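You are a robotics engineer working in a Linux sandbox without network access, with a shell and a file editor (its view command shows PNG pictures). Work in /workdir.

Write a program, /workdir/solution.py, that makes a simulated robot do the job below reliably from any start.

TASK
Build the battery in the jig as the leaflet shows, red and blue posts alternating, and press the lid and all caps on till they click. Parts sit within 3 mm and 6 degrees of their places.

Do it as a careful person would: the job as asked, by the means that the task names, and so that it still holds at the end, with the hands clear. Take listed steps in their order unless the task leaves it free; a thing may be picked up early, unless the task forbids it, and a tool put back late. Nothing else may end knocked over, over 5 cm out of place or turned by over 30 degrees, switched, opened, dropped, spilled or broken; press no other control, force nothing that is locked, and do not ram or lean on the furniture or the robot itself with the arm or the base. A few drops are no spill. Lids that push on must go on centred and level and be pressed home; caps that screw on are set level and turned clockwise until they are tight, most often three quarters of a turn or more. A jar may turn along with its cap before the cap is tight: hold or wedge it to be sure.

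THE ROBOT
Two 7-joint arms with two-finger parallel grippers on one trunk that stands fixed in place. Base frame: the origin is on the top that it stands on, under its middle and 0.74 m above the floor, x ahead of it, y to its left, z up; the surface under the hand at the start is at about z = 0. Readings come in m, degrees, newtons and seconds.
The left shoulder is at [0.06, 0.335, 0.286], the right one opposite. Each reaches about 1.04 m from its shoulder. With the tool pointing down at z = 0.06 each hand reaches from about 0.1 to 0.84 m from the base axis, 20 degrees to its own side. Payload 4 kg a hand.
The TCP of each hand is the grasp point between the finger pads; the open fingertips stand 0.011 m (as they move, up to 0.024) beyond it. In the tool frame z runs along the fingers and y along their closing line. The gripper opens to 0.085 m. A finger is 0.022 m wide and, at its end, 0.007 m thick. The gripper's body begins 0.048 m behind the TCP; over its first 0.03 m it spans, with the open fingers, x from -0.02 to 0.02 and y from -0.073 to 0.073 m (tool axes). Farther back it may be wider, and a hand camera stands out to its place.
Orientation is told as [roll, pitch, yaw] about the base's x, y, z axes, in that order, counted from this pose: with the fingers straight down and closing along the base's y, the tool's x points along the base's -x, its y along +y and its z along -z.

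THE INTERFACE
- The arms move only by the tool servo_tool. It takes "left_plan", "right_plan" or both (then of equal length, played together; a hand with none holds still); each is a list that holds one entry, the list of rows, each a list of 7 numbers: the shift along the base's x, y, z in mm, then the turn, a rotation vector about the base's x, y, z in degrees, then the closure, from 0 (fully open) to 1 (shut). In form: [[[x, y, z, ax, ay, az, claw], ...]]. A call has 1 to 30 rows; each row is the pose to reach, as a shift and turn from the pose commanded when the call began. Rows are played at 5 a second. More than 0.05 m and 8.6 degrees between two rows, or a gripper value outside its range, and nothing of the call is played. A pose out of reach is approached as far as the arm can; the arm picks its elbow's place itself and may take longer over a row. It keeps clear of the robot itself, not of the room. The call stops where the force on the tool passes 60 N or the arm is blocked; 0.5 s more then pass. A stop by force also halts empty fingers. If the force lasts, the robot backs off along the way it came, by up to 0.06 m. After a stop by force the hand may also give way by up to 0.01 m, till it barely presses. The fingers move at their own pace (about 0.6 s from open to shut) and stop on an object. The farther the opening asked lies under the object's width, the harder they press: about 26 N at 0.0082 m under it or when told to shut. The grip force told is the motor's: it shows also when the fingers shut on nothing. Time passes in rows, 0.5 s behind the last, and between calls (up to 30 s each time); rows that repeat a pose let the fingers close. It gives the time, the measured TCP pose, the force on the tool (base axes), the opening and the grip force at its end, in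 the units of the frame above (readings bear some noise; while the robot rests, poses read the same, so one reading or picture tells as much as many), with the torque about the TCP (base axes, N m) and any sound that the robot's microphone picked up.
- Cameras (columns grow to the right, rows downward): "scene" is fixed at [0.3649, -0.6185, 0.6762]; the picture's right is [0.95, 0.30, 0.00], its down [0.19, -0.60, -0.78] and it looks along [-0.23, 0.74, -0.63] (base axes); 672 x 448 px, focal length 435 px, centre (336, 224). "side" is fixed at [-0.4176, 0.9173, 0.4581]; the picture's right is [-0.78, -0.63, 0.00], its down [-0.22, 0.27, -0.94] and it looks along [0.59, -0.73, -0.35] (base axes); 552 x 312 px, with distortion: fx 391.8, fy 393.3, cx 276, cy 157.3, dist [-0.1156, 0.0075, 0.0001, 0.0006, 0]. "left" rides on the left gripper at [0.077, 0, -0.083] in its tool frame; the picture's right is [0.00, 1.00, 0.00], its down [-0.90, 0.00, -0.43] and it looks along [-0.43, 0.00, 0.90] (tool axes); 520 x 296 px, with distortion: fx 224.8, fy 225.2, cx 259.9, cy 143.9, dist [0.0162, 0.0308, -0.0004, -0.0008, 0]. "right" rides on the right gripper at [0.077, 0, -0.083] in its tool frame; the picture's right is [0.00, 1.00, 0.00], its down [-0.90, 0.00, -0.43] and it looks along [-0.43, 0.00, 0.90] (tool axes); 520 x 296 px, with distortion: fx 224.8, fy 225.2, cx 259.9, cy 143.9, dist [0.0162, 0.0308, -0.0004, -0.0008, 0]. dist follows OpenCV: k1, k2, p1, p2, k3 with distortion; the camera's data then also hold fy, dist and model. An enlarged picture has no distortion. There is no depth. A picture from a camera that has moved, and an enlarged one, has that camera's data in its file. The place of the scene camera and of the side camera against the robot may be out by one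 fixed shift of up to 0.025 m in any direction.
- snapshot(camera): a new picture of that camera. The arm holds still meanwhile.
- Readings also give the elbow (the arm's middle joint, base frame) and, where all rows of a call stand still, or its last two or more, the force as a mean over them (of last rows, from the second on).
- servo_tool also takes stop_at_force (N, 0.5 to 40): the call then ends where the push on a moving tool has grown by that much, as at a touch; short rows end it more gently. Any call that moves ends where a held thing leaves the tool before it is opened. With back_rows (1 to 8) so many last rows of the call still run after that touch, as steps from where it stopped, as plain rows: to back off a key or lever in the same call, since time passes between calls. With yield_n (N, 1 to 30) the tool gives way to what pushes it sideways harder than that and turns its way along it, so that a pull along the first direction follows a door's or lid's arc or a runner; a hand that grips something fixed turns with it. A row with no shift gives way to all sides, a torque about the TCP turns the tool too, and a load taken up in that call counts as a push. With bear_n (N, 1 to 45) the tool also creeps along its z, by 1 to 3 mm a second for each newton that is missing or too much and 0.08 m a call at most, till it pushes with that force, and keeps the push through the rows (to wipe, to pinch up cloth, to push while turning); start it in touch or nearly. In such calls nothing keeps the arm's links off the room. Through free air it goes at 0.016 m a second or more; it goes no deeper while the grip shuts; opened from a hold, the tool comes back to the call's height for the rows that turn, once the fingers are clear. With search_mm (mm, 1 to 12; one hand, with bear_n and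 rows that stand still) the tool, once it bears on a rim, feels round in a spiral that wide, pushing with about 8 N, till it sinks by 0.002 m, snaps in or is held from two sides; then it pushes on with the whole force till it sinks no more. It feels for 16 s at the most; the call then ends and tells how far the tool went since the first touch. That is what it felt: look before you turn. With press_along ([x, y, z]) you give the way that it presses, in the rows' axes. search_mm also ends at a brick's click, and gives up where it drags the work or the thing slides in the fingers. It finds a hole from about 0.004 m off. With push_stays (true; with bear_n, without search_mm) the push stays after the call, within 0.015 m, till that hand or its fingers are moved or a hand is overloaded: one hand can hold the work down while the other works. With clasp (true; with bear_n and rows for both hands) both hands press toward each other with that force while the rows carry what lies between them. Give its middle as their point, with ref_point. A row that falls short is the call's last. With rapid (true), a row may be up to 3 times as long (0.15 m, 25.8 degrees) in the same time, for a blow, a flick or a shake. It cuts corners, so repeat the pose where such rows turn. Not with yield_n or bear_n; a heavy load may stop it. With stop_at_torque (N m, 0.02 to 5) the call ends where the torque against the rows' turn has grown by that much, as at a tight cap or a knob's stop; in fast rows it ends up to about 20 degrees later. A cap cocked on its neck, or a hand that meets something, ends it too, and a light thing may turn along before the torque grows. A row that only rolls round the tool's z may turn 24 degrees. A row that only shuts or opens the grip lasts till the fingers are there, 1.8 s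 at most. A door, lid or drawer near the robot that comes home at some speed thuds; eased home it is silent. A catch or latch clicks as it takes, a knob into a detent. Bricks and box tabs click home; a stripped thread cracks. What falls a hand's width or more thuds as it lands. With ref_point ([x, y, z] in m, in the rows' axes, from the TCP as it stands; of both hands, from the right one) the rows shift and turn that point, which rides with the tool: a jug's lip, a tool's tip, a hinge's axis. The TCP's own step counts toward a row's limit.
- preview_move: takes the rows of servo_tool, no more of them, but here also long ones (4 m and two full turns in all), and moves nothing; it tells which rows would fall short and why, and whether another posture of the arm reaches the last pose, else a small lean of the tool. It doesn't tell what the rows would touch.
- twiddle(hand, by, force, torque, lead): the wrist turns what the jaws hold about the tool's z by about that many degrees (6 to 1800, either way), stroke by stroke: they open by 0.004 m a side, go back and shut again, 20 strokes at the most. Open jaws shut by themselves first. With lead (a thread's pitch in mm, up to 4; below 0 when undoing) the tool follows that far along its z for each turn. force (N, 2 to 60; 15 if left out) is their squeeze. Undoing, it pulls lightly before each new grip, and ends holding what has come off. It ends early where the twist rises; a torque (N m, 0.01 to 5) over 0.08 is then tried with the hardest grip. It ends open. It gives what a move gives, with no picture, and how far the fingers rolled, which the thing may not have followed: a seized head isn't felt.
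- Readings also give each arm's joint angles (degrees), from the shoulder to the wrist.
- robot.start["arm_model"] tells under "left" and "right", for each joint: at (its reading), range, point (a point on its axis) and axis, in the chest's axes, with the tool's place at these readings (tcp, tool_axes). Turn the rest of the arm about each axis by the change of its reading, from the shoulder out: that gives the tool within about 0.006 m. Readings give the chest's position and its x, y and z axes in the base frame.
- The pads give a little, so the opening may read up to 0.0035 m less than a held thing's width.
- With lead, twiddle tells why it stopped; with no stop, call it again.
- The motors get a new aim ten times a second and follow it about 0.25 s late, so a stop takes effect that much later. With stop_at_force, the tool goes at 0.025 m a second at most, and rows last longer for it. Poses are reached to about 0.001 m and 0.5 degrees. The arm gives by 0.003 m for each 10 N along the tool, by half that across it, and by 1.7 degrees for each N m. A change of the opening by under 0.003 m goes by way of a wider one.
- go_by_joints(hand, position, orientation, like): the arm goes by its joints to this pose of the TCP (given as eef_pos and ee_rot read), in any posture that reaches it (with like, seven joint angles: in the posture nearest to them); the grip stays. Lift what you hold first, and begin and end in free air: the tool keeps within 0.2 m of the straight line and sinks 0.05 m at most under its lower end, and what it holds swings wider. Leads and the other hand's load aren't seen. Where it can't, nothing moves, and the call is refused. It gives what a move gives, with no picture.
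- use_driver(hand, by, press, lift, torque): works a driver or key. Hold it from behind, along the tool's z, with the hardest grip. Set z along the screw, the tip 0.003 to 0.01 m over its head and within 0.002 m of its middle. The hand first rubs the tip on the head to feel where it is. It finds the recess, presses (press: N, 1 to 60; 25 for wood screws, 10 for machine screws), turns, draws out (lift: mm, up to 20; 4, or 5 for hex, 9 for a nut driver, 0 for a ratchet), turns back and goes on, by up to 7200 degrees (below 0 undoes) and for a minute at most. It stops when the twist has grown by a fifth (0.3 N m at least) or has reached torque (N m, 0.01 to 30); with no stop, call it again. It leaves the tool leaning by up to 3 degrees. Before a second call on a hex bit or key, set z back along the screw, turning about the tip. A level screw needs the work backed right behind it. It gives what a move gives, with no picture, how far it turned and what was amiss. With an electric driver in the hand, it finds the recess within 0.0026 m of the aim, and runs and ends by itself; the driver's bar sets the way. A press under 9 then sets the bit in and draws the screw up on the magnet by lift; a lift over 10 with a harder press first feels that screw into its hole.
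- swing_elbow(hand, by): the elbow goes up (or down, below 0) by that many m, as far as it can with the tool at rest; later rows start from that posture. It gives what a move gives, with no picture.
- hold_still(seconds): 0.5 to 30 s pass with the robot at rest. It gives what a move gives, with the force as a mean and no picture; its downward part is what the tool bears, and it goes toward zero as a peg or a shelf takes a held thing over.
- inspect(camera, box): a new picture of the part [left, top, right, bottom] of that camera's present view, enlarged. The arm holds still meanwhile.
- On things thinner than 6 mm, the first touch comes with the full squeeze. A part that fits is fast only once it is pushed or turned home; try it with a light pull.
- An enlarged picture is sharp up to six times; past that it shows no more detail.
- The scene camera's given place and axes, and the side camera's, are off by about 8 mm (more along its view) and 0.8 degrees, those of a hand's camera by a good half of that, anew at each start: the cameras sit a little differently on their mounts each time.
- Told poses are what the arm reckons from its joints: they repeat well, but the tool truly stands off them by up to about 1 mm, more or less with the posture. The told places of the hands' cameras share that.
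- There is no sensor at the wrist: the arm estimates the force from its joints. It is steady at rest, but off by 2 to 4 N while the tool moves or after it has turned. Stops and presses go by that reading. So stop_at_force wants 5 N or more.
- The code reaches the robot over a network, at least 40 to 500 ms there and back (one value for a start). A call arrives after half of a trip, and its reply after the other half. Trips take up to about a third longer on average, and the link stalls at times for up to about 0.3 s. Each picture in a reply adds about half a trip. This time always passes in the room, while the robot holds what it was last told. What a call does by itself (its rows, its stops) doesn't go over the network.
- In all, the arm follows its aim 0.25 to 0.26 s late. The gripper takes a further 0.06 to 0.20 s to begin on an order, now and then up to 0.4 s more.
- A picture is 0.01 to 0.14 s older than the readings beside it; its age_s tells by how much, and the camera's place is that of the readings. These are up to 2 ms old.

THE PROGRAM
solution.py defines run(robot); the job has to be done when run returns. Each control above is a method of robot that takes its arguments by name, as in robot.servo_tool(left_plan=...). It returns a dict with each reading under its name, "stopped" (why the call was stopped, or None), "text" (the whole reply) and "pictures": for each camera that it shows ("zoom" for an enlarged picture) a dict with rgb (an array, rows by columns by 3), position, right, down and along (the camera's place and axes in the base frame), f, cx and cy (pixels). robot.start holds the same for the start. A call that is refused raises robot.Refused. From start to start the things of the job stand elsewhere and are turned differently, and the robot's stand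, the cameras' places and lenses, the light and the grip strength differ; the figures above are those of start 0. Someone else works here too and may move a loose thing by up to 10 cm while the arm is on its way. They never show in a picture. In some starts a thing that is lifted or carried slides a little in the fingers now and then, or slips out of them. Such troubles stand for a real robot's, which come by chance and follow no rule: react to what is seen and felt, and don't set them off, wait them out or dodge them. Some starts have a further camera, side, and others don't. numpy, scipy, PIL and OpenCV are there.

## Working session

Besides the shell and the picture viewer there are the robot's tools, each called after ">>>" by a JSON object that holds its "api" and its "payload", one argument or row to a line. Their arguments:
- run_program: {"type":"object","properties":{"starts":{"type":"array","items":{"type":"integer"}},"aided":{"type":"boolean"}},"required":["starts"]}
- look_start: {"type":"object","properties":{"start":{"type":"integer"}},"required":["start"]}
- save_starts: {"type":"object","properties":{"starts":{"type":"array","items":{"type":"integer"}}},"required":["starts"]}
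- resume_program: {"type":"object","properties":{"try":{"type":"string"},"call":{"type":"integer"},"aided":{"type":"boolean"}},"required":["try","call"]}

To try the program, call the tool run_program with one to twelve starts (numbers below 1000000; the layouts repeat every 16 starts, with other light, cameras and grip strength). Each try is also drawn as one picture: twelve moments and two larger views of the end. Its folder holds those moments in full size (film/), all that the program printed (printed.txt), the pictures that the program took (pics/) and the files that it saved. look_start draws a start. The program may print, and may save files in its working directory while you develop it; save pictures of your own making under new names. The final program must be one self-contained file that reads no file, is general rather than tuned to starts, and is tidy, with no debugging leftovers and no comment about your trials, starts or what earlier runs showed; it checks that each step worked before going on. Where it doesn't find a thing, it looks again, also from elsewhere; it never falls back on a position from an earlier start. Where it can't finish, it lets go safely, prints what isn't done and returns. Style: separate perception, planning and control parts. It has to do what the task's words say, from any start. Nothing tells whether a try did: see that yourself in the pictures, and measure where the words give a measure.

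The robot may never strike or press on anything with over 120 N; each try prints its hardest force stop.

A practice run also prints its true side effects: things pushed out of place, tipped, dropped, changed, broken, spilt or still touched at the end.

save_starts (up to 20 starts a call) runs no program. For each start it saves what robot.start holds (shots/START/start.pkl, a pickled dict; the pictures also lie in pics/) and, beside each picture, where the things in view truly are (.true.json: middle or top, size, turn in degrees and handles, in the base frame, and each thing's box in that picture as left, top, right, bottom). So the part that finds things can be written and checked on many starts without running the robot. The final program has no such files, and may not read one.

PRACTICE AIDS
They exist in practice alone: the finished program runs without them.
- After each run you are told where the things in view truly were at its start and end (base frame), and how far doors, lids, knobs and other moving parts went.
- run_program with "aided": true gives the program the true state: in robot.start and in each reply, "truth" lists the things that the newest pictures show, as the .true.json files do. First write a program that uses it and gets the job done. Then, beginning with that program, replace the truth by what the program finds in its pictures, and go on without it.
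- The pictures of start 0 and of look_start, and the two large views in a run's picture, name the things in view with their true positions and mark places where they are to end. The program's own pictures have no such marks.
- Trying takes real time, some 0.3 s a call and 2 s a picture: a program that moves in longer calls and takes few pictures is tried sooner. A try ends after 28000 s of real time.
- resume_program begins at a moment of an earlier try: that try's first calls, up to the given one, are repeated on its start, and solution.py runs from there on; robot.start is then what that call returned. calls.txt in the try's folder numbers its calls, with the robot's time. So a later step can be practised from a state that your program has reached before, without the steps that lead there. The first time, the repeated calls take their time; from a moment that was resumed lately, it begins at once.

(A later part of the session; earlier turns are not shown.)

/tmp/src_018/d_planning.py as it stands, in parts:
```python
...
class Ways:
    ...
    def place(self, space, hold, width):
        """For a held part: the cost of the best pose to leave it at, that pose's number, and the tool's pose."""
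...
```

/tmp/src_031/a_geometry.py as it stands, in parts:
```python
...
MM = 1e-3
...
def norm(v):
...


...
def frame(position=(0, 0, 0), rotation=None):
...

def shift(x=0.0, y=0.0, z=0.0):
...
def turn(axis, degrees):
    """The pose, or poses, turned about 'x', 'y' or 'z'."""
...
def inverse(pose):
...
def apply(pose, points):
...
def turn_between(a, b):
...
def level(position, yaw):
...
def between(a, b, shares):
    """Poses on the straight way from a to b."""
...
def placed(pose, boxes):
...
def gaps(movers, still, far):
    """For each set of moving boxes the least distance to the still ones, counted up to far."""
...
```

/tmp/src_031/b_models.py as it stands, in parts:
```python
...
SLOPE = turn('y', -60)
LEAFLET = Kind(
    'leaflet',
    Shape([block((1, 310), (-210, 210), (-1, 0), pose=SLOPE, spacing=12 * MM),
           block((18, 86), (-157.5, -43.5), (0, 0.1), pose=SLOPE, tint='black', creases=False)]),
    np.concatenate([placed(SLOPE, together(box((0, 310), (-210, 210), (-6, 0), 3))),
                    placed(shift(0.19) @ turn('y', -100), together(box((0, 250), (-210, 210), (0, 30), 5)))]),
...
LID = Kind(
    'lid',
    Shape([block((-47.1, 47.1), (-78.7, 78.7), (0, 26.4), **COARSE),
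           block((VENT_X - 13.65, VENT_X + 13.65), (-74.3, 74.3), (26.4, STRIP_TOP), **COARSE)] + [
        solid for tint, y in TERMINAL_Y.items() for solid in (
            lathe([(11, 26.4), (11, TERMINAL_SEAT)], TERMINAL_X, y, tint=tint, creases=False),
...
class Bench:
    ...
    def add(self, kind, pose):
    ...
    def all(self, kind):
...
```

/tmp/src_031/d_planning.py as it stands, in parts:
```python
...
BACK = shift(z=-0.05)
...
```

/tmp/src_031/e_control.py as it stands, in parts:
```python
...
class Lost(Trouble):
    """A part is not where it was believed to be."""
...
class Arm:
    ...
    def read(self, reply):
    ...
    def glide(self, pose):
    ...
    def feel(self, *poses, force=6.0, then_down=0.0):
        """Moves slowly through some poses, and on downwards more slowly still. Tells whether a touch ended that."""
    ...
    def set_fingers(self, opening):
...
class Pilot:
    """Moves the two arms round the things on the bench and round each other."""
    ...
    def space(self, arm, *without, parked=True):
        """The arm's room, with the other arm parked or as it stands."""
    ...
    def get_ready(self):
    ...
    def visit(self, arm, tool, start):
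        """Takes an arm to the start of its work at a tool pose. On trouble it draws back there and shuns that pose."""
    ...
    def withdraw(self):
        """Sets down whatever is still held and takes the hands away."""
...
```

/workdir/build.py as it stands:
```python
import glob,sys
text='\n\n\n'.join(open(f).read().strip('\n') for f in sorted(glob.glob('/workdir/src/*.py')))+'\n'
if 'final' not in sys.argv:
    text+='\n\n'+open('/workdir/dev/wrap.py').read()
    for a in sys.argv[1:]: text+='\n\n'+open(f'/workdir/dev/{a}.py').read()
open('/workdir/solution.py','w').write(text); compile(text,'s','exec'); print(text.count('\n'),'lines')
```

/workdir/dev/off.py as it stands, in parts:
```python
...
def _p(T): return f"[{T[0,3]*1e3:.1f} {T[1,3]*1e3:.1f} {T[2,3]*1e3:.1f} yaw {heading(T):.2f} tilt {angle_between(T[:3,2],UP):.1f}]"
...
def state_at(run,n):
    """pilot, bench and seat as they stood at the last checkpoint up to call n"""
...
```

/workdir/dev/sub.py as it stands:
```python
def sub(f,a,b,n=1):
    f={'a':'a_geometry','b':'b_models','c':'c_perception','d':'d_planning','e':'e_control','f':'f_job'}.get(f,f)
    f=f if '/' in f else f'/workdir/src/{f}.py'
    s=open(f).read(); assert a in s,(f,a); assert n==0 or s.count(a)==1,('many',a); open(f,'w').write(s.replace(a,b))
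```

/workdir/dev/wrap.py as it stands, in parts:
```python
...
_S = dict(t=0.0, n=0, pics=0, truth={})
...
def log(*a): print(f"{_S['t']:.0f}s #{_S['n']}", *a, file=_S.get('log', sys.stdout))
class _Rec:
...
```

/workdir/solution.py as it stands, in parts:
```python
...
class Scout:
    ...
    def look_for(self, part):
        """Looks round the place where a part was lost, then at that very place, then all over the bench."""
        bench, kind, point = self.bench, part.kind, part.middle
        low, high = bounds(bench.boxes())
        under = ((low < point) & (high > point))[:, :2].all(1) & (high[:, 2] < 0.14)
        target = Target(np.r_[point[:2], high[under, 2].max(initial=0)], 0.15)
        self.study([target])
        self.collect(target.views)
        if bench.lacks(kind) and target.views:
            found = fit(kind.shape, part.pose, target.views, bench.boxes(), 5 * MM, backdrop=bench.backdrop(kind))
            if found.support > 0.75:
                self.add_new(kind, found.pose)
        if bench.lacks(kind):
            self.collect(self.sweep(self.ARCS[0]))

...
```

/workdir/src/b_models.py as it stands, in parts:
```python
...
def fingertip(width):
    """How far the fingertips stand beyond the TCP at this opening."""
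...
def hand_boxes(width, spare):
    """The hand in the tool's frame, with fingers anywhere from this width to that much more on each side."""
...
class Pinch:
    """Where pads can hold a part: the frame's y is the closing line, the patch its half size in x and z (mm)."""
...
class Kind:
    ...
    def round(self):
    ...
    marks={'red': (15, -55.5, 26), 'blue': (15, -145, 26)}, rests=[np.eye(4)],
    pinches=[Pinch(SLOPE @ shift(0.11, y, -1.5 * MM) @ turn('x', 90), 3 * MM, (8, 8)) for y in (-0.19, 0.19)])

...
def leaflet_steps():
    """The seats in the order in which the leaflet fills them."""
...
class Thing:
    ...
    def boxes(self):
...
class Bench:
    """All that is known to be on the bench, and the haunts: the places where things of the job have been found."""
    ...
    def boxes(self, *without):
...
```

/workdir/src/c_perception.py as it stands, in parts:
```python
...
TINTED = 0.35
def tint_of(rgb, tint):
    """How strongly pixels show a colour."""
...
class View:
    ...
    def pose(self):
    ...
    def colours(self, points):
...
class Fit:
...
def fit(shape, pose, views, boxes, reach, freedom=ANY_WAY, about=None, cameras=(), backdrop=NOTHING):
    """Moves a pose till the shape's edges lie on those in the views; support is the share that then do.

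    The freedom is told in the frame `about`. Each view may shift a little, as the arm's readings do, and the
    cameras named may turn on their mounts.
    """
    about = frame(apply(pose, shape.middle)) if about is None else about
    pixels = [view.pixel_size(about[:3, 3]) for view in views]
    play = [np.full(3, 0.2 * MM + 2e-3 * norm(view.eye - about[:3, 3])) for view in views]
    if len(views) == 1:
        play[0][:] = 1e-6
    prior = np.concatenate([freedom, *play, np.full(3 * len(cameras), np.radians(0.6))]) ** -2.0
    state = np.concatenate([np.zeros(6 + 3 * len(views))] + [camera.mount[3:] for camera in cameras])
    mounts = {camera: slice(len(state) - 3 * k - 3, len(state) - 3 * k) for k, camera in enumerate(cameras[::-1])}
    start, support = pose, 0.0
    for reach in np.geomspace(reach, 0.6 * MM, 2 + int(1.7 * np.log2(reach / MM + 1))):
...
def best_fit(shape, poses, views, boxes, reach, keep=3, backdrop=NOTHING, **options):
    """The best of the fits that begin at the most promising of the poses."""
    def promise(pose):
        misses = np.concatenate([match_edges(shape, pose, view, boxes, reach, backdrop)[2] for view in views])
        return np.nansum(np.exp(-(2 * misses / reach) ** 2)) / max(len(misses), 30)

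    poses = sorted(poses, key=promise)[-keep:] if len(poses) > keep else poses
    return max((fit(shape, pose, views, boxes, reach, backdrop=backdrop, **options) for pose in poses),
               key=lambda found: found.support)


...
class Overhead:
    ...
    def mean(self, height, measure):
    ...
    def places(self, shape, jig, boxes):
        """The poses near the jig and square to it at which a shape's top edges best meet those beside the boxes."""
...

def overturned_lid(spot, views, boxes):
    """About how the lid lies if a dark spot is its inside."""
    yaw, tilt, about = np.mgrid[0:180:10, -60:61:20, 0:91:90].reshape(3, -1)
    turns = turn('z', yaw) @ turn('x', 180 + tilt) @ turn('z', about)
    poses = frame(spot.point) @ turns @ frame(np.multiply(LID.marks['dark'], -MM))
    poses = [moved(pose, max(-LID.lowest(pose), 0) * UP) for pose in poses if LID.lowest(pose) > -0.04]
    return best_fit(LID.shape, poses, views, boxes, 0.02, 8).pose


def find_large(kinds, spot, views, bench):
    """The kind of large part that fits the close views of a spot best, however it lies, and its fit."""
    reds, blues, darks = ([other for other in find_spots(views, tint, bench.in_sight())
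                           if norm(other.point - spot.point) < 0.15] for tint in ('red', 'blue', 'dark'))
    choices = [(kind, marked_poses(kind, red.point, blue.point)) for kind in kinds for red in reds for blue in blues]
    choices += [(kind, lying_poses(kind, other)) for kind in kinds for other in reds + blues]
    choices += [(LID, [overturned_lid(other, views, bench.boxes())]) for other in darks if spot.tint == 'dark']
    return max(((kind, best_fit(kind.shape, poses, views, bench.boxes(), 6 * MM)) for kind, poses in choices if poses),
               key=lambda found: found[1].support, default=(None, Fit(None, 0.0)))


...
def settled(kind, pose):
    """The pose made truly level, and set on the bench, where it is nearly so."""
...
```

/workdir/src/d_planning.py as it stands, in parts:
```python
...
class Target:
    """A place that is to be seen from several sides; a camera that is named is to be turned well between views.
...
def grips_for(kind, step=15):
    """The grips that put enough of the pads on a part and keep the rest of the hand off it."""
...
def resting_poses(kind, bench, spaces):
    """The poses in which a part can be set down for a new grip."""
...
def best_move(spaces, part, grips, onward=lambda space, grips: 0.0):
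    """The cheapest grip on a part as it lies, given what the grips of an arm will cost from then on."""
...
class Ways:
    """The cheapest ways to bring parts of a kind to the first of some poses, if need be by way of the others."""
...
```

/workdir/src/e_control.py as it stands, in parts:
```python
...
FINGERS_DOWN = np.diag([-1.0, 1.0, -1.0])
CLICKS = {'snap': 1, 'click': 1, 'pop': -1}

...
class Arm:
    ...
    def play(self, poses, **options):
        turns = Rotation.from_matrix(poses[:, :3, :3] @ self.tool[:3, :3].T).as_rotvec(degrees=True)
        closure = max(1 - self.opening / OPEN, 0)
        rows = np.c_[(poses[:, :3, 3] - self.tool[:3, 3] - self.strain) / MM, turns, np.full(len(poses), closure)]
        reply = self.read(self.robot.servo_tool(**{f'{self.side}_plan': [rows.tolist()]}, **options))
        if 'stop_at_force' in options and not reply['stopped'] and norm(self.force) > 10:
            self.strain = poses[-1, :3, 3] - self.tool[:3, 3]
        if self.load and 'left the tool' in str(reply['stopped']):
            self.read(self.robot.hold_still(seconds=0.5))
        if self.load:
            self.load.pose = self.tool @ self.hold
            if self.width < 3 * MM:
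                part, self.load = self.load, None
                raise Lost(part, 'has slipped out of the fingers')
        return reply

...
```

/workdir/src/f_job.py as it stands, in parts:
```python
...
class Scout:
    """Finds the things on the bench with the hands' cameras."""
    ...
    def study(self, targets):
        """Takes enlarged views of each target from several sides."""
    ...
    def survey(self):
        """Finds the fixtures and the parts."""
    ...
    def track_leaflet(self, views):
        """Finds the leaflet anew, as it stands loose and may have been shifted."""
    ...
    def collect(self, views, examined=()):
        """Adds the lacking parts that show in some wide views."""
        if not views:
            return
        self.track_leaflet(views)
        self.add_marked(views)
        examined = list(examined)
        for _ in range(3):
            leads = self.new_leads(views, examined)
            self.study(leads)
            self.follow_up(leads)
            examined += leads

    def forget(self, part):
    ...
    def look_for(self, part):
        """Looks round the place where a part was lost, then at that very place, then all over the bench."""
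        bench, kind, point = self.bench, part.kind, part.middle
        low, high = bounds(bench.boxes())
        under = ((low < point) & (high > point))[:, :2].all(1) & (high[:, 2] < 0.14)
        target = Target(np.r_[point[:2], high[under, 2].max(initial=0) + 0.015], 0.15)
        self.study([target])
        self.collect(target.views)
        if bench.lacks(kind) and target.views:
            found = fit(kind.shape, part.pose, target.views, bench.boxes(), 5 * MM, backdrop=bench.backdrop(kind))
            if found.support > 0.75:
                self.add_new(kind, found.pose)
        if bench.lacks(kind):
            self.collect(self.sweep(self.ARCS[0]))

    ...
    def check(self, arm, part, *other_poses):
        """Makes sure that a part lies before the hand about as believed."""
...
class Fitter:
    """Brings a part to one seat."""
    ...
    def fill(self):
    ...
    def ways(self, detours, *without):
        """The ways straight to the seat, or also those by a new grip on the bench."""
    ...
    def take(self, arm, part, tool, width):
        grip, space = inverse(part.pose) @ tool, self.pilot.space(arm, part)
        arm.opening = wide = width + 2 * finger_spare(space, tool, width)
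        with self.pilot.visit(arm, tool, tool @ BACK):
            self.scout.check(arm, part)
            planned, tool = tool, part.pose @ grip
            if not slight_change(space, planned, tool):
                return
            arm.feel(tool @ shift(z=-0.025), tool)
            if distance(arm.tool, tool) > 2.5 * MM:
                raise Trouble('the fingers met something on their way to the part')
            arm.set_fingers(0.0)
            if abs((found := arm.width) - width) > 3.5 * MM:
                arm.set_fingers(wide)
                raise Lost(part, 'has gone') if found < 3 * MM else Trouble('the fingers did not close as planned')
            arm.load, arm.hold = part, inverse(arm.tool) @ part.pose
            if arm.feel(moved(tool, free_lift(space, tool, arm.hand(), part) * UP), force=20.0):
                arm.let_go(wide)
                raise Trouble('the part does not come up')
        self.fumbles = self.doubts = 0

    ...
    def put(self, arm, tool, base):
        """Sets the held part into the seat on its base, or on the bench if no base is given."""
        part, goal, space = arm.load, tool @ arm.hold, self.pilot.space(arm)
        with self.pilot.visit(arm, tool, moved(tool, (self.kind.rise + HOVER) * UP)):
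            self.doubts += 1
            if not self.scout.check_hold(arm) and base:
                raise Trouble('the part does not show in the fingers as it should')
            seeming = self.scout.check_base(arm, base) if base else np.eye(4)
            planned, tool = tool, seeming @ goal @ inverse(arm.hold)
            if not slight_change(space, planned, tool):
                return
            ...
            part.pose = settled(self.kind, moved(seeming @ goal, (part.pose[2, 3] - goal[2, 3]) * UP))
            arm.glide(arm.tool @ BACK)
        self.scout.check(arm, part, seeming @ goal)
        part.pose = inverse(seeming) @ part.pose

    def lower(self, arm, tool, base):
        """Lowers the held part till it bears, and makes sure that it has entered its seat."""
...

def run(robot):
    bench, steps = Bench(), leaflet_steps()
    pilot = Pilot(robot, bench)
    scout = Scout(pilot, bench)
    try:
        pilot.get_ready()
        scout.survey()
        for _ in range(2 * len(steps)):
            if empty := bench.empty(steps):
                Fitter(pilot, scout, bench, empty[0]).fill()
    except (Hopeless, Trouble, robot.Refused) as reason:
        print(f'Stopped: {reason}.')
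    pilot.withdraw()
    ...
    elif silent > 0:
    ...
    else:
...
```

View /workdir/dev/a.png

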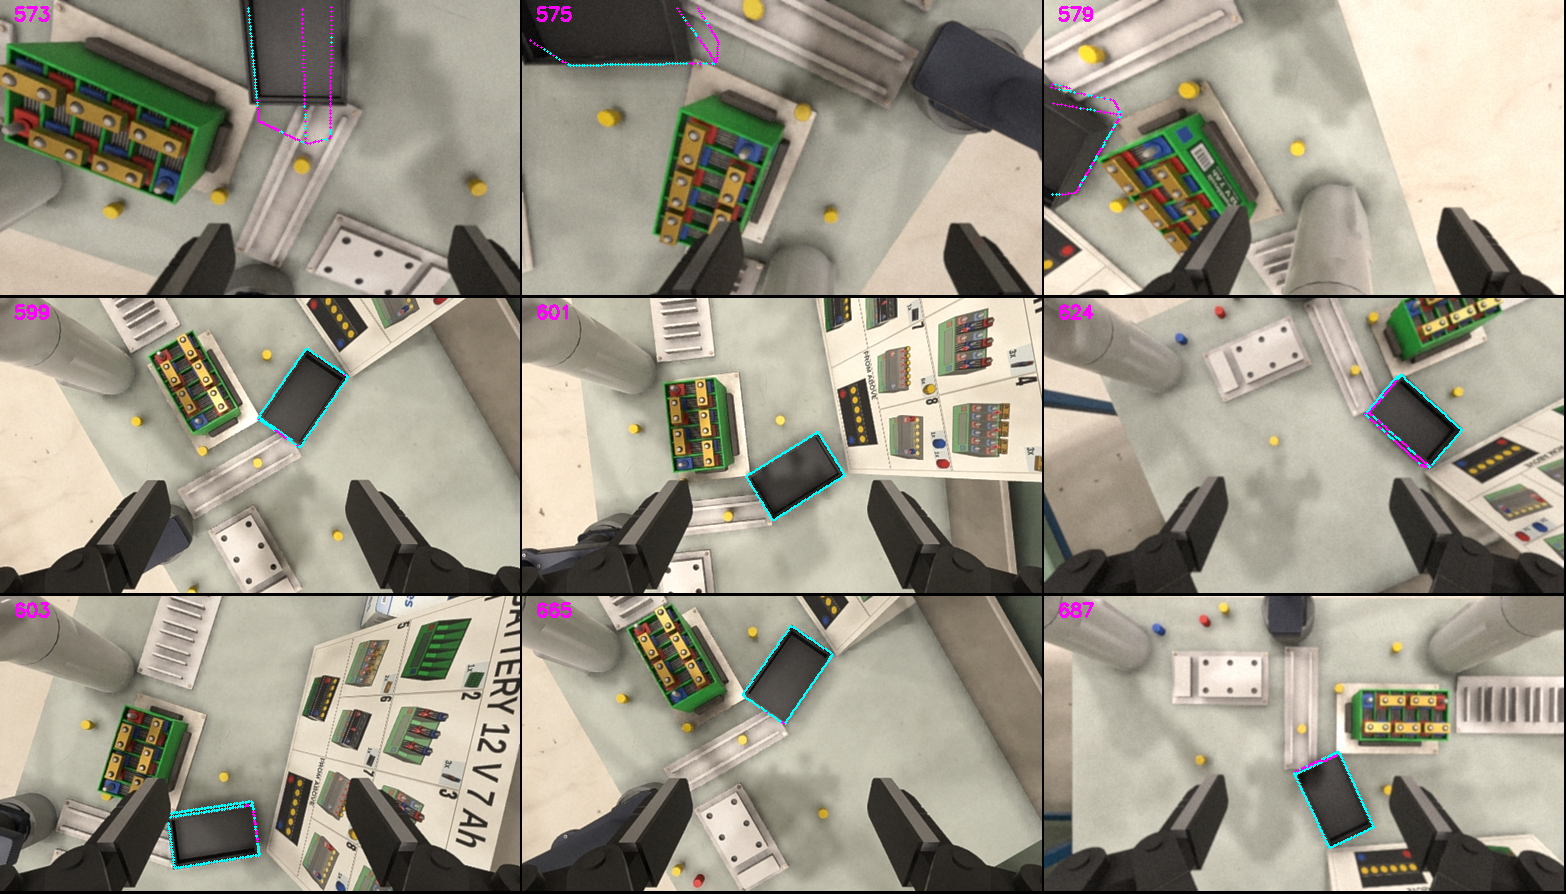

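```bash
cd /workdir && python3 - <<'E'
exec(open('dev/sub.py').read())
sub('c','''def overturned_lid(spot, views, boxes):
    """About how the lid lies if a dark spot is its inside."""''','''def overturned_poses(spot, views, boxes):
    """The pose, if there is one, in which the lid's inside makes a dark spot."""''')
sub('c','''    return best_fit(LID.shape, poses, views, boxes, 0.02, 8).pose
''','''    pose = best_fit(LID.shape, poses, views, boxes, 0.02, 8).pose
    inside = apply(pose, np.mgrid[-40:41:10, -70:71:10, 0:1].T[0] * MM)
    return [pose] if np.mean([tint_of(view.colours(inside), 'dark') > TINTED for view in views]) > 0.7 else []
''')
sub('c','[overturned_lid(other, views, bench.boxes())]','overturned_poses(other, views, bench.boxes())')
sub('f','''((low < point) & (high > point))''','''((low < point + 0.01) & (high > point - 0.01))''')
sub('f','''max(initial=0) + 0.015], 0.15)''','''max(initial=0)], 0.15)''')
sub('e','''CLICKS =''','''EMPTY = 1.2 * MM
CLICKS =''')
sub('e','if self.width < 3 * MM:','if self.width < EMPTY:')
sub('f','if found < 3 * MM else','if found < EMPTY else')
sub('f','''            arm.glide(arm.tool @ BACK)
        self.scout.check(arm, part, seeming @ goal)
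''','''            arm.glide(arm.tool @ BACK)
        if self.kind is LID and arm.hold[2, 2] > 0:
            raise Lost(part, 'has been turned up from its back')
        self.scout.check(arm, part, seeming @ goal)
''')
sub('f','''def run(robot):
    bench, steps = Bench(), leaflet_steps()
    pilot = Pilot(robot, bench)
    scout = Scout(pilot, bench)
    try:
        pilot.get_ready()
        scout.survey()
''','''def restore_leaflet(pilot, scout, leaflet, home):
    """Slides the leaflet back towards its first pose if falling parts have shifted it far."""
    for _ in range(3):
        target = Target(apply(leaflet.pose, [0, 0, 0.06]), 0.25)
        scout.study([target])
        scout.track_leaflet(target.views)
        if norm(leaflet.middle - apply(home, LEAFLET.shape.middle)) < 0.035 and turn_between(leaflet.pose, home) < 20:
            return
        spaces, goal = pilot.spaces(leaflet), between(leaflet.pose, home, np.array([0.7]))
        move = best_move(spaces, leaflet, grips_for(LEAFLET), Ways(LEAFLET, goal, spaces).onward)
        if move.cost == np.inf:
            break
        arm = pilot.arms[move.arm]
        arm.opening = wide = 0.03
        with contextlib.suppress(Trouble), pilot.visit(arm, move.tool, move.tool @ BACK):
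            if not arm.feel(move.tool):
                arm.set_fingers(0.0)
                with contextlib.suppress(Trouble):
                    arm.feel(goal[0] @ inverse(leaflet.pose) @ move.tool, force=15.0)
                leaflet.pose = arm.tool @ inverse(move.tool) @ leaflet.pose
                arm.set_fingers(wide)
            arm.glide(arm.tool @ BACK)
    print('The leaflet may be out of its place.')


def run(robot):
    bench, steps = Bench(), leaflet_steps()
    pilot = Pilot(robot, bench)
    scout = Scout(pilot, bench)
    try:
        pilot.get_ready()
        scout.survey()
        homes = [(leaflet, leaflet.pose) for leaflet in bench.all(LEAFLET)]
''')
sub('f','''    except (Hopeless, Trouble, robot.Refused) as reason:
''','''        for leaflet, home in homes:
            restore_leaflet(pilot, scout, leaflet, home)
    except (Hopeless, Trouble, robot.Refused) as reason:
''')
sub('f','''        if not views:
            return
''','')
sub('c','''    about = frame(apply(pose, shape.middle)) if about is None else about
    pixels =''','''    if not views:
        return Fit(pose, 0.0)
    about = frame(apply(pose, shape.middle)) if about is None else about
    pixels =''')
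sub('c','''    poses = sorted(poses, key=promise)[-keep:] if len(poses) > keep else poses
''','''    poses = sorted(poses, key=promise)[-keep:] if views and len(poses) > keep else poses
''')
E
cat > dev/flip.py <<'E'
def run(robot):
    _S['log'] = open('log.txt', 'w', buffering=1); robot = _Rec(robot)
    bench, steps = Bench(), leaflet_steps(); pilot = Pilot(robot, bench); scout = Scout(pilot, bench)
    def truth(tag):
        for t in robot.snapshot(camera='scene').get('truth') or []:
            if 'lid' in t['name'] or 'leaf' in t['name']: log('TRUTH', tag, t['name'], t['centre'], t['tilt'], t['yaw'])
    try:
        pilot.get_ready(); scout.survey()
        seat = [s for s in steps if s.kind is LID][0]; F = Fitter(pilot, scout, bench, seat); lid = bench.all(LID)[0]
        for want in (0, -1):
            spaces = pilot.spaces(lid); poses = [p for p in resting_poses(LID, bench, spaces) if abs(p[2, 2] - want) < .1]
            W = Ways(LID, poses[:1], spaces); W.poses, W.remaining = poses, np.zeros(len(poses))
            m = best_move(spaces, lid, grips_for(LID), W.onward); arm = pilot.arms[m.arm]; log('cost', m.cost)
            try:
                F.take(arm, lid, m.tool, m.width)
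                F.put(arm, min(W.places(pilot.space(arm), arm.hold, arm.width))[2], None)
            except Lost: truth('lost'); break
            truth(want)
        scout.forget(lid)
        put = F.put
        class Done(Exception): pass
        def put2(arm, tool, base):
            if base: raise Done
            try: put(arm, tool, base)
            finally: truth('put')
        F.put = put2
        with contextlib.suppress(Done, Hopeless): F.fill()
        pilot.withdraw()
        L = bench.all(LEAFLET)[0]; log('leaflet', _p(L.pose))
        restore_leaflet(pilot, scout, L, L.pose @ shift(0.07, 0.03) @ turn('z', 8)); log('leaflet', _p(L.pose))
        pilot.withdraw()
    except BaseException: log(traceback.format_exc()); raise
E
python3 build.py flip; cd dev; cat > t40.py <<'E'
from off import *
from off import _p
print(len(grips_for(LID).poses),len(grips_for(LEAFLET).poses))
for r in sorted(glob.glob('/workdir/runs/032_*')):
    run=os.path.basename(r); pilot,b,seat=state_at(run,9999); L=b.all(LEAFLET)[0]; home=L.pose
    for a in pilot.arms: a.load=None
    out=[]
    for yaw in (-10,0,10):
        L.pose=home@shift(.05)@turn('z',yaw); spaces=pilot.spaces(L); goal=between(L.pose,home,np.array([.7]))
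        m=best_move(spaces,L,grips_for(LEAFLET),Ways(LEAFLET,goal,spaces).onward); out.append((round(m.cost,1),m.arm,m.tool is not None and (inverse(L.pose)@m.tool)[:3,2:].T.round(2).tolist()))
    print(run,out)
pilot,b,seat=state_at('032_start84',571); lid=b.add(LID,settled(LID,level([.359,.091,.035],-64.7)@turn('x',177.6)))
F=Fitter(pilot,Scout(pilot,b),b,seat); t=time.time(); W=F.ways(True); print(W.remaining.round(),[round(p[2,2]) for p in W.poses],time.time()-t)
m=best_move(pilot.spaces(lid),lid,grips_for(LID),W.onward); print(m.cost,m.arm,inverse(lid.pose)@m.tool,time.time()-t)
c,k,tool=min(W.places(pilot.spaces(lid)[m.arm],inverse(m.tool)@lid.pose,m.width)); print(c,W.poses[k],tool)
E
python3 t40.py
```

```text
2406 lines
790 0
032_start76 [(inf, None, False), (inf, None, False), (inf, None, False)]
032_start77 [(inf, None, False), (inf, None, False), (inf, None, False)]
032_start78 [(inf, None, False), (inf, None, False), (inf, None, False)]
032_start79 [(inf, None, False), (inf, None, False), (inf, None, False)]
032_start80 [(inf, None, False), (inf, None, False), (inf, None, False)]
032_start81 [(inf, None, False), (inf, None, False), (inf, None, False)]
032_start82 [(inf, None, False), (inf, None, False), (inf, None, False)]
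032_start83 [(inf, None, False), (inf, None, False), (inf, None, False)]
032_start84 [(inf, None, False), (inf, None, False), (inf, None, False)]
032_start85 [(inf, None, False), (inf, None, False), (inf, None, False)]
032_start86 [(inf, None, False), (inf, None, False), (inf, None, False)]
032_start87 [(inf, None, False), (inf, None, False), (inf, None, False)]
[ 0.  6.  6. 19. 11. 19. 18. 19. 17. 20. 20. 39. 39. 39. 14. 14. 14. 14. 14. 11. 14. 13.  6.  5. 17. 11. 19. 19. 19. 17. 19. 20. 39. 39. 39. 14. 11. 14. 14. 14. 11. 14.
 13.] [1, 1, 1, 0, 0, 0, 0, 0, 0, 0, 0, -1, -1, -1, 0, 0, 0, 0, 0, 0, 0, 0, 1, 1, 0, 0, 0, 0, 0, 0, 0, 0, -1, -1, -1, 0, 0, 0, 0, 0, 0, 0, 0] 2.0831780433654785
35.68897056011602 1 [[-0.      1.      0.      0.0456]
 [-0.9659 -0.      0.2588 -0.0003]
 [ 0.2588 -0.      0.9659 -0.0087]
 [ 0.      0.      0.      1.    ]] 3.5279810428619385
24.24350311805288 [[ 0.7071  0.     -0.7071  0.28  ]
 [ 0.7071 -0.      0.7071 -0.0836]
 [ 0.     -1.     -0.      0.0827]
 [ 0.      0.      0.      1.    ]] [[-0.183   0.7071 -0.683   0.3184]
 [ 0.183   0.7071  0.683  -0.0575]
 [ 0.9659  0.     -0.2588  0.083 ]
 [ 0.      0.      0.      1.    ]]
```

```bash
cd /workdir && python3 - <<'E'
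exec(open('dev/sub.py').read())
sub('b',"shift(0.11, y, -1.5 * MM) @ turn('x', 90), 3 * MM, (8, 8))","shift(0.11, y, -3 * MM) @ turn('x', 90), 6 * MM, (8, 8))")
E
python3 build.py flip; cd dev; python3 t40.py | head -13 | sed 's/np.float64//g'
```

```text
2406 lines
790 0
032_start76 [(inf, None, False), (inf, None, False), (inf, None, False)]
032_start77 [(inf, None, False), (inf, None, False), (inf, None, False)]
032_start78 [(inf, None, False), (inf, None, False), (inf, None, False)]
032_start79 [(inf, None, False), (inf, None, False), (inf, None, False)]
032_start80 [(inf, None, False), (inf, None, False), (inf, None, False)]
032_start81 [(inf, None, False), (inf, None, False), (inf, None, False)]
032_start82 [(inf, None, False), (inf, None, False), (inf, None, False)]
032_start83 [(inf, None, False), (inf, None, False), (inf, None, False)]
032_start84 [(inf, None, False), (inf, None, False), (inf, None, False)]
032_start85 [(inf, None, False), (inf, None, False), (inf, None, False)]
032_start86 [(inf, None, False), (inf, None, False), (inf, None, False)]
032_start87 [(inf, None, False), (inf, None, False), (inf, None, False)]
```

```bash
cd /workdir && sed -n '/^def box(/,/^def rod/p' src/a_geometry.py && grep -n "pinches=\[Pinch(SLOPE" src/b_models.py && cd dev && python3 - <<'E'
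from off import *
p=LEAFLET.pinches[1]
print(p)
for lean in range(-180,180,30):
    T=p.pose@turn('y',180+lean)@shift(z=8*MM-fingertip(p.width))
    H=placed(T,hand_boxes(p.width+5*MM,0.))
    print(lean,T[:3,2].round(2),[(gaps(H[:,None],LEAFLET.boxes[k:k+1],.05)*1e3).round().astype(int).tolist() for k in (0,1)])
E
```

```text
def box(x, y, z, skin=0.0):
    """A box with a rounded skin, from its extents in mm: its pose, then a row of half sizes and the skin."""
    ends = np.stack(np.broadcast_arrays(*x, *y, *z, -skin, skin), -1) * MM
    low, high = ends[..., 0::2], ends[..., 1::2]
    return np.concatenate([frame((low + high)[..., :3] / 2), np.abs(high - low)[..., None, :] / 2], -2)


def rod(a, b, radius):
142:    pinches=[Pinch(SLOPE @ shift(0.11, y, -3 * MM) @ turn('x', 90), 6 * MM, (8, 8)) for y in (-0.19, 0.19)])
Pinch(pose=array([[ 0.5   , -0.866 , -0.    ,  0.0576],
       [ 0.    ,  0.    , -1.    ,  0.19  ],
       [ 0.866 ,  0.5   ,  0.    ,  0.0938],
       [ 0.    ,  0.    ,  0.    ,  1.    ]]), width=0.006, patch=(8, 8), cost=0.0)
-180 [-0. -1.  0.] [[-1, -1, 9, -1, -1, 9, 23, 40, 50, 50, 50, 50, 50], [50, 50, 50, 50, 50, 50, 50, 50, 50, 50, 50, 50, 50]]
-150 [ 0.25 -0.87  0.43] [[-1, -1, -2, -1, -1, -2, 7, 21, 32, 50, 50, 50, 50], [50, 50, 50, 50, 50, 50, 50, 50, 50, 50, 50, 50, 50]]
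-120 [ 0.43 -0.5   0.75] [[-1, -1, -3, -1, -1, -3, -18, -10, -13, 50, 50, 5, 50], [50, 50, 50, 50, 50, 50, 50, 50, 50, 50, 50, 50, 50]]
-90 [ 0.5  -0.    0.87] [[-1, -1, -3, -1, -1, -3, -45, -46, -18, 9, 36, -19, 50], [50, 50, 50, 50, 50, 50, 50, 50, 50, 50, 50, 50, 50]]
-60 [0.43 0.5  0.75] [[-1, -1, -3, -1, -1, -3, -61, -69, -26, -16, 31, -37, 50], [50, 50, 50, 50, 50, 50, 50, 50, 50, 50, 50, 50, 50]]
-30 [0.25 0.87 0.43] [[-1, -1, -3, -1, -1, -3, -61, -78, -26, -24, -13, -46, -23], [50, 50, 50, 50, 50, 50, 41, 33, 50, 50, 50, 50, 50]]
0 [0. 1. 0.] [[-1, -1, -3, -1, -1, -3, -61, -78, -26, -24, -56, -46, -54], [50, 50, 38, 50, 50, 50, 24, 10, 28, 50, 50, 39, 31]]
30 [-0.25  0.87 -0.43] [[-1, -1, -3, -1, -1, -3, -61, -78, -26, -24, -56, -46, -54], [50, 50, 5, 50, 50, 37, -9, -26, -13, 40, 2, -46, -74]]
60 [-0.43  0.5  -0.75] [[-1, -1, -3, -1, -1, -3, -61, -78, -26, -24, -56, -46, -12], [50, 50, -9, 50, 50, 21, -21, -29, 7, -1, -48, -67, 10]]
90 [-0.5   0.   -0.87] [[-1, -1, -3, -1, -1, -3, -45, -46, 9, -24, -56, -46, 25], [50, 50, 30, 50, 50, 35, 28, 27, 50, -25, -31, 10, 50]]
120 [-0.43 -0.5  -0.75] [[-1, -1, -3, -1, -1, -3, -18, -10, 50, -24, -17, 4, 50], [50, 50, 50, 50, 50, 50, 50, 50, 50, 7, 50, 50, 50]]
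150 [-0.25 -0.87 -0.43] [[-1, -1, -2, -1, -1, -2, 7, 21, 50, 6, 50, 50, 50], [50, 50, 50, 50, 50, 50, 50, 50, 50, 50, 50, 50, 50]]
```

```bash
cd /workdir && python3 - <<'E'
exec(open('dev/sub.py').read())
sub('b',"turn('x', 90), 6 * MM, (8, 8)) for y in (-0.19, 0.19)])","turn('x', 90), 9 * MM, (8, 8)) for y in (-0.195, 0.195)])")
E
python3 build.py flip; cd dev; python3 t40.py | head -13 | sed 's/np.float64//g'
```

```text
2406 lines
790 362
032_start76 [(inf, None, False), (inf, None, False), ((113.0), 0, [[-0.25, -0.87, -0.43], [0.06, 0.21, 0.1]])]
032_start77 [((112.9), 1, [[-0.25, 0.87, -0.43], [0.06, -0.21, 0.1]]), ((112.9), 1, [[-0.25, 0.87, -0.43], [0.06, -0.21, 0.1]]), ((112.9), 1, [[-0.25, 0.87, -0.43], [0.06, -0.21, 0.1]])]
032_start78 [((113.0), 1, [[-0.25, 0.87, -0.43], [0.06, -0.21, 0.1]]), ((115.3), 1, [[-0.13, 0.97, -0.22], [0.06, -0.21, 0.1]]), (inf, None, False)]
032_start79 [((113.0), 1, [[-0.25, 0.87, -0.43], [0.06, -0.21, 0.1]]), (inf, None, False), (inf, None, False)]
032_start80 [((113.6), 1, [[-0.25, 0.87, -0.43], [0.06, -0.21, 0.1]]), ((113.6), 1, [[-0.25, 0.87, -0.43], [0.06, -0.21, 0.1]]), (inf, None, False)]
032_start81 [((113.5), 1, [[-0.25, 0.87, -0.43], [0.06, -0.21, 0.1]]), ((115.7), 1, [[-0.13, 0.97, -0.22], [0.06, -0.21, 0.1]]), (inf, None, False)]
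032_start82 [(inf, None, False), (inf, None, False), (inf, None, False)]
032_start83 [((113.7), 1, [[-0.25, 0.87, -0.43], [0.06, -0.21, 0.1]]), (inf, None, False), ((113.2), 0, [[-0.25, -0.87, -0.43], [0.06, 0.21, 0.1]])]
032_start84 [((113.1), 1, [[-0.25, 0.87, -0.43], [0.06, -0.21, 0.1]]), (inf, None, False), (inf, None, False)]
032_start85 [((113.3), 1, [[-0.25, 0.87, -0.43], [0.06, -0.21, 0.1]]), ((113.2), 1, [[-0.25, 0.87, -0.43], [0.06, -0.21, 0.1]]), (inf, None, False)]
032_start86 [((113.0), 1, [[-0.25, 0.87, -0.43], [0.06, -0.21, 0.1]]), ((115.2), 1, [[-0.13, 0.97, -0.22], [0.06, -0.21, 0.1]]), (inf, None, False)]
032_start87 [((113.0), 1, [[-0.25, 0.87, -0.43], [0.06, -0.21, 0.1]]), ((113.0), 1, [[-0.25, 0.87, -0.43], [0.06, -0.21, 0.1]]), (inf, None, False)]
```

```bash
cd /workdir && python3 - <<'E'
exec(open('dev/sub.py').read())
sub('b',"""    pinches=[Pinch(SLOPE @ shift(0.11, y, -3 * MM) @ turn('x', 90), 9 * MM, (8, 8)) for y in (-0.195, 0.195)])""","""    pinches=[Pinch(SLOPE @ shift(x, y, -3 * MM) @ turn('x', 90), 9 * MM, (8, 8))
             for x in (0.05, 0.11, 0.2) for y in (-0.2, 0.2)])""")
sub('f','grips_for(LEAFLET)','grips_for(LEAFLET, 5)')
E
sed -i 's/grips_for(LEAFLET)/grips_for(LEAFLET,5)/g' dev/t40.py; python3 build.py flip; cd dev; python3 t40.py | head -13 | sed 's/np.float64//g'
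```

```text
2407 lines
790 3754
032_start76 [((118.4), 1, [[-0.25, 0.87, -0.43], [0.04, -0.21, 0.05]]), ((118.2), 0, [[-0.17, -0.94, -0.3], [0.11, 0.22, 0.18]]), ((114.6), 0, [[-0.29, -0.82, -0.5], [0.06, 0.21, 0.1]])]
032_start77 [((114.5), 1, [[-0.29, 0.82, -0.5], [0.06, -0.21, 0.1]]), ((114.5), 1, [[-0.29, 0.82, -0.5], [0.06, -0.21, 0.1]]), ((114.6), 1, [[-0.29, 0.82, -0.5], [0.06, -0.21, 0.1]])]
032_start78 [((114.6), 1, [[-0.29, 0.82, -0.5], [0.06, -0.21, 0.1]]), ((115.5), 0, [[-0.29, -0.82, -0.5], [0.11, 0.21, 0.18]]), ((115.1), 0, [[-0.29, -0.82, -0.5], [0.11, 0.21, 0.18]])]
032_start79 [((114.6), 1, [[-0.29, 0.82, -0.5], [0.06, -0.21, 0.1]]), ((120.3), 1, [[-0.21, 0.91, -0.37], [0.03, -0.21, 0.05]]), ((116.0), 0, [[-0.29, -0.82, -0.5], [0.11, 0.21, 0.18]])]
032_start80 [((115.2), 1, [[-0.29, 0.82, -0.5], [0.06, -0.21, 0.1]]), ((115.5), 1, [[-0.29, 0.82, -0.5], [0.06, -0.21, 0.1]]), ((127.5), 1, [[-0.21, 0.91, -0.37], [0.03, -0.22, 0.04]])]
032_start81 [((115.0), 1, [[-0.29, 0.82, -0.5], [0.06, -0.21, 0.1]]), ((117.1), 0, [[-0.25, -0.87, -0.43], [0.11, 0.21, 0.18]]), ((115.2), 0, [[-0.29, -0.82, -0.5], [0.11, 0.21, 0.18]])]
032_start82 [((115.3), 1, [[-0.29, 0.82, -0.5], [0.11, -0.21, 0.18]]), ((116.9), 0, [[-0.21, -0.91, -0.37], [0.11, 0.21, 0.18]]), ((114.8), 0, [[-0.29, -0.82, -0.5], [0.11, 0.21, 0.18]])]
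032_start83 [((116.1), 1, [[-0.25, 0.87, -0.43], [0.06, -0.21, 0.1]]), ((115.1), 0, [[-0.29, -0.82, -0.5], [0.11, 0.21, 0.18]]), ((114.8), 0, [[-0.29, -0.82, -0.5], [0.06, 0.21, 0.1]])]
032_start84 [((114.6), 1, [[-0.29, 0.82, -0.5], [0.06, -0.21, 0.1]]), (inf, None, False), (inf, None, False)]
032_start85 [((114.9), 1, [[-0.29, 0.82, -0.5], [0.06, -0.21, 0.1]]), ((114.8), 1, [[-0.29, 0.82, -0.5], [0.06, -0.21, 0.1]]), ((115.3), 0, [[-0.29, -0.82, -0.5], [0.11, 0.21, 0.18]])]
032_start86 [((114.6), 1, [[-0.29, 0.82, -0.5], [0.06, -0.21, 0.1]]), ((117.7), 1, [[-0.17, 0.94, -0.3], [0.06, -0.22, 0.1]]), (inf, None, False)]
032_start87 [((114.6), 1, [[-0.29, 0.82, -0.5], [0.06, -0.21, 0.1]]), ((114.6), 1, [[-0.29, 0.82, -0.5], [0.06, -0.21, 0.1]]), ((116.3), 0, [[-0.25, -0.87, -0.43], [0.11, 0.21, 0.18]])]
```

>>> {"api": "run_program", "payload": {
  "starts": [1,4],
  "aided": true
}}

```text
start 1: the program ran to its end; ended at 1221 s after 537 calls; force stops 0; side effects: none; picture: runs/033_start1/film.png
truly, at the start (base frame, m): plate group middle [0.17, 0.41, 0.05], turned -90.0 degrees; plate group middle [0.17, 0.362, 0.05], turned -90.0 degrees; plate group middle [0.17, 0.314, 0.05], turned -90.0 degrees; plate group middle [0.17, 0.266, 0.05], turned -90.0 degrees; plate group middle [0.17, 0.218, 0.05], turned -90.0 degrees; plate group middle [0.17, 0.17, 0.05], turned -90.0 degrees; cell link middle [0.286, -0.135, 0.012], turned -90.0 degrees; cell link middle [0.169, -0.219, 0.005], turned -176.0 degrees; cell link middle [0.479, -0.245, 0.005], turned 63.0 degrees; cell link middle [0.197, -0.311, 0.005], turned 133.0 degrees; cell link middle [0.058, -0.093, 0.005], turned 15.0 degrees; battery lid middle [0.27, -0.335, 0.02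], turned -90.0 degrees; vent cap middle [0.163, -0.132, 0.014], turned -86.0 degrees; vent cap middle [0.112, -0.235, 0.011], turned -117.0 degrees; vent cap middle [0.03, -0.463, 0.011], turned 153.0 degrees; vent cap middle [0.197, -0.255, 0.011], turned 175.0 degrees
truly, at the end (base frame, m): plate group middle [0.17, 0.41, 0.05], turned -90.0 degrees; plate group middle [0.17, 0.362, 0.05], turned -90.0 degrees; plate group middle [0.17, 0.314, 0.05], turned -90.0 degrees; plate group middle [0.17, 0.266, 0.05], turned -90.0 degrees; plate group middle [0.17, 0.218, 0.05], turned -90.0 degrees; plate group middle [0.17, 0.17, 0.05], turned -90.0 degrees; cell link middle [0.286, -0.135, 0.012], turned -90.0 degrees; cell link middle [0.169, -0.219, 0.005], turned -176.0 degrees; cell link middle [0.479, -0.245, 0.005], turned 63.0 degrees; cell link middle [0.197, -0.311, 0.005], turned 133.0 degrees; cell link middle [0.058, -0.093, 0.005], turned 15.0 degrees; battery lid middle [0.326, -0.525, 0.02], turned 120.0 degrees; vent cap middle [0.163, -0.132, 0.014], turned -86.0 degrees; vent cap middle [0.112, -0.235, 0.011], turned -117.0 degrees; vent cap middle [0.03, -0.463, 0.011], turned 153.0 degrees; vent cap middle [0.197, -0.255, 0.011], turned 175.0 degrees
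lid: a lid has been turned up from its back
lid: the fingers did not close as planned
lid: the fingers did not close as planned
lid: the fingers did not close as planned
lid: the fingers did not close as planned
lid: a lid has been slid out of a corner
lid: the fingers did not close as planned
lid: the fingers did not close as planned
lid: the fingers did not close as planned
lid: the fingers did not close as planned
lid: a lid has been slid out of a corner
lid: the fingers did not close as planned
lid: a lid is not where it was
lid: a lid has been turned up from its back
lid: the fingers did not close as planned
lid: the fingers did not close as planned
lid: the fingers did not close as planned
lid: a lid is not where it was
lid: a lid has been slid out of a corner
lid: the fingers did not close as planned
lid: a lid has been turned up from its back

start 4: the program ran to its end; ended at 724 s after 358 calls; force stops 0; side effects: none; picture: runs/033_start4/film.png
truly, at the start (base frame, m): plate group middle [0.17, 0.61, 0.05], turned -90.0 degrees; plate group middle [0.17, 0.562, 0.05], turned -90.0 degrees; plate group middle [0.17, 0.514, 0.05], turned -90.0 degrees; plate group middle [0.17, 0.466, 0.05], turned -90.0 degrees; plate group middle [0.17, 0.418, 0.05], turned -90.0 degrees; plate group middle [0.17, 0.37, 0.05], turned -90.0 degrees; cell link middle [0.306, 0.303, 0.005], turned 109.0 degrees; cell link middle [0.008, 0.177, 0.005], turned 62.0 degrees; cell link middle [0.343, 0.15, 0.005], turned 76.0 degrees; cell link middle [0.289, -0.125, 0.005], turned -169.0 degrees; cell link middle [0.354, -0.006, 0.005], turned -161.0 degrees; battery lid middle [0.395, -0.127, 0.02], turned 93.0 degrees; vent cap middle [0.144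, 0.099, 0.019], turned -171.0 degrees; vent cap middle [0.223, 0.027, 0.017], turned 159.0 degrees; vent cap middle [0.286, -0.173, 0.011], turned 119.0 degrees; vent cap middle [0.06, 0.213, 0.011], turned 158.0 degrees
truly, at the end (base frame, m): plate group middle [0.17, 0.61, 0.05], turned -90.0 degrees; plate group middle [0.17, 0.562, 0.05], turned -90.0 degrees; plate group middle [0.17, 0.514, 0.05], turned -90.0 degrees; plate group middle [0.17, 0.466, 0.05], turned -90.0 degrees; plate group middle [0.17, 0.418, 0.05], turned -90.0 degrees; plate group middle [0.17, 0.37, 0.05], turned -90.0 degrees; cell link middle [0.297, 0.301, 0.005], turned 101.0 degrees; cell link middle [0.008, 0.177, 0.005], turned 62.0 degrees; cell link middle [0.343, 0.15, 0.005], turned 76.0 degrees; cell link middle [0.289, -0.126, 0.005], turned -174.0 degrees; cell link middle [0.354, -0.006, 0.005], turned -161.0 degrees; battery lid middle [0.382, -0.27, 0.02], turned 15.0 degrees; vent cap middle [0.144, 0.099, 0.019], turned -171.0 degrees; vent cap middle [0.223, 0.027, 0.017], turned 159.0 degrees; vent cap middle [0.286, -0.173, 0.011], turned 119.0 degrees; vent cap middle [0.06, 0.213, 0.011], turned 158.0 degrees
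lid: a lid has been turned up from its back
lid: a lid has been turned up from its back
lid: a lid has been turned up from its back
lid: the fingers did not close as planned
lid: the fingers did not close as planned
lid: a lid has been turned up from its back
```

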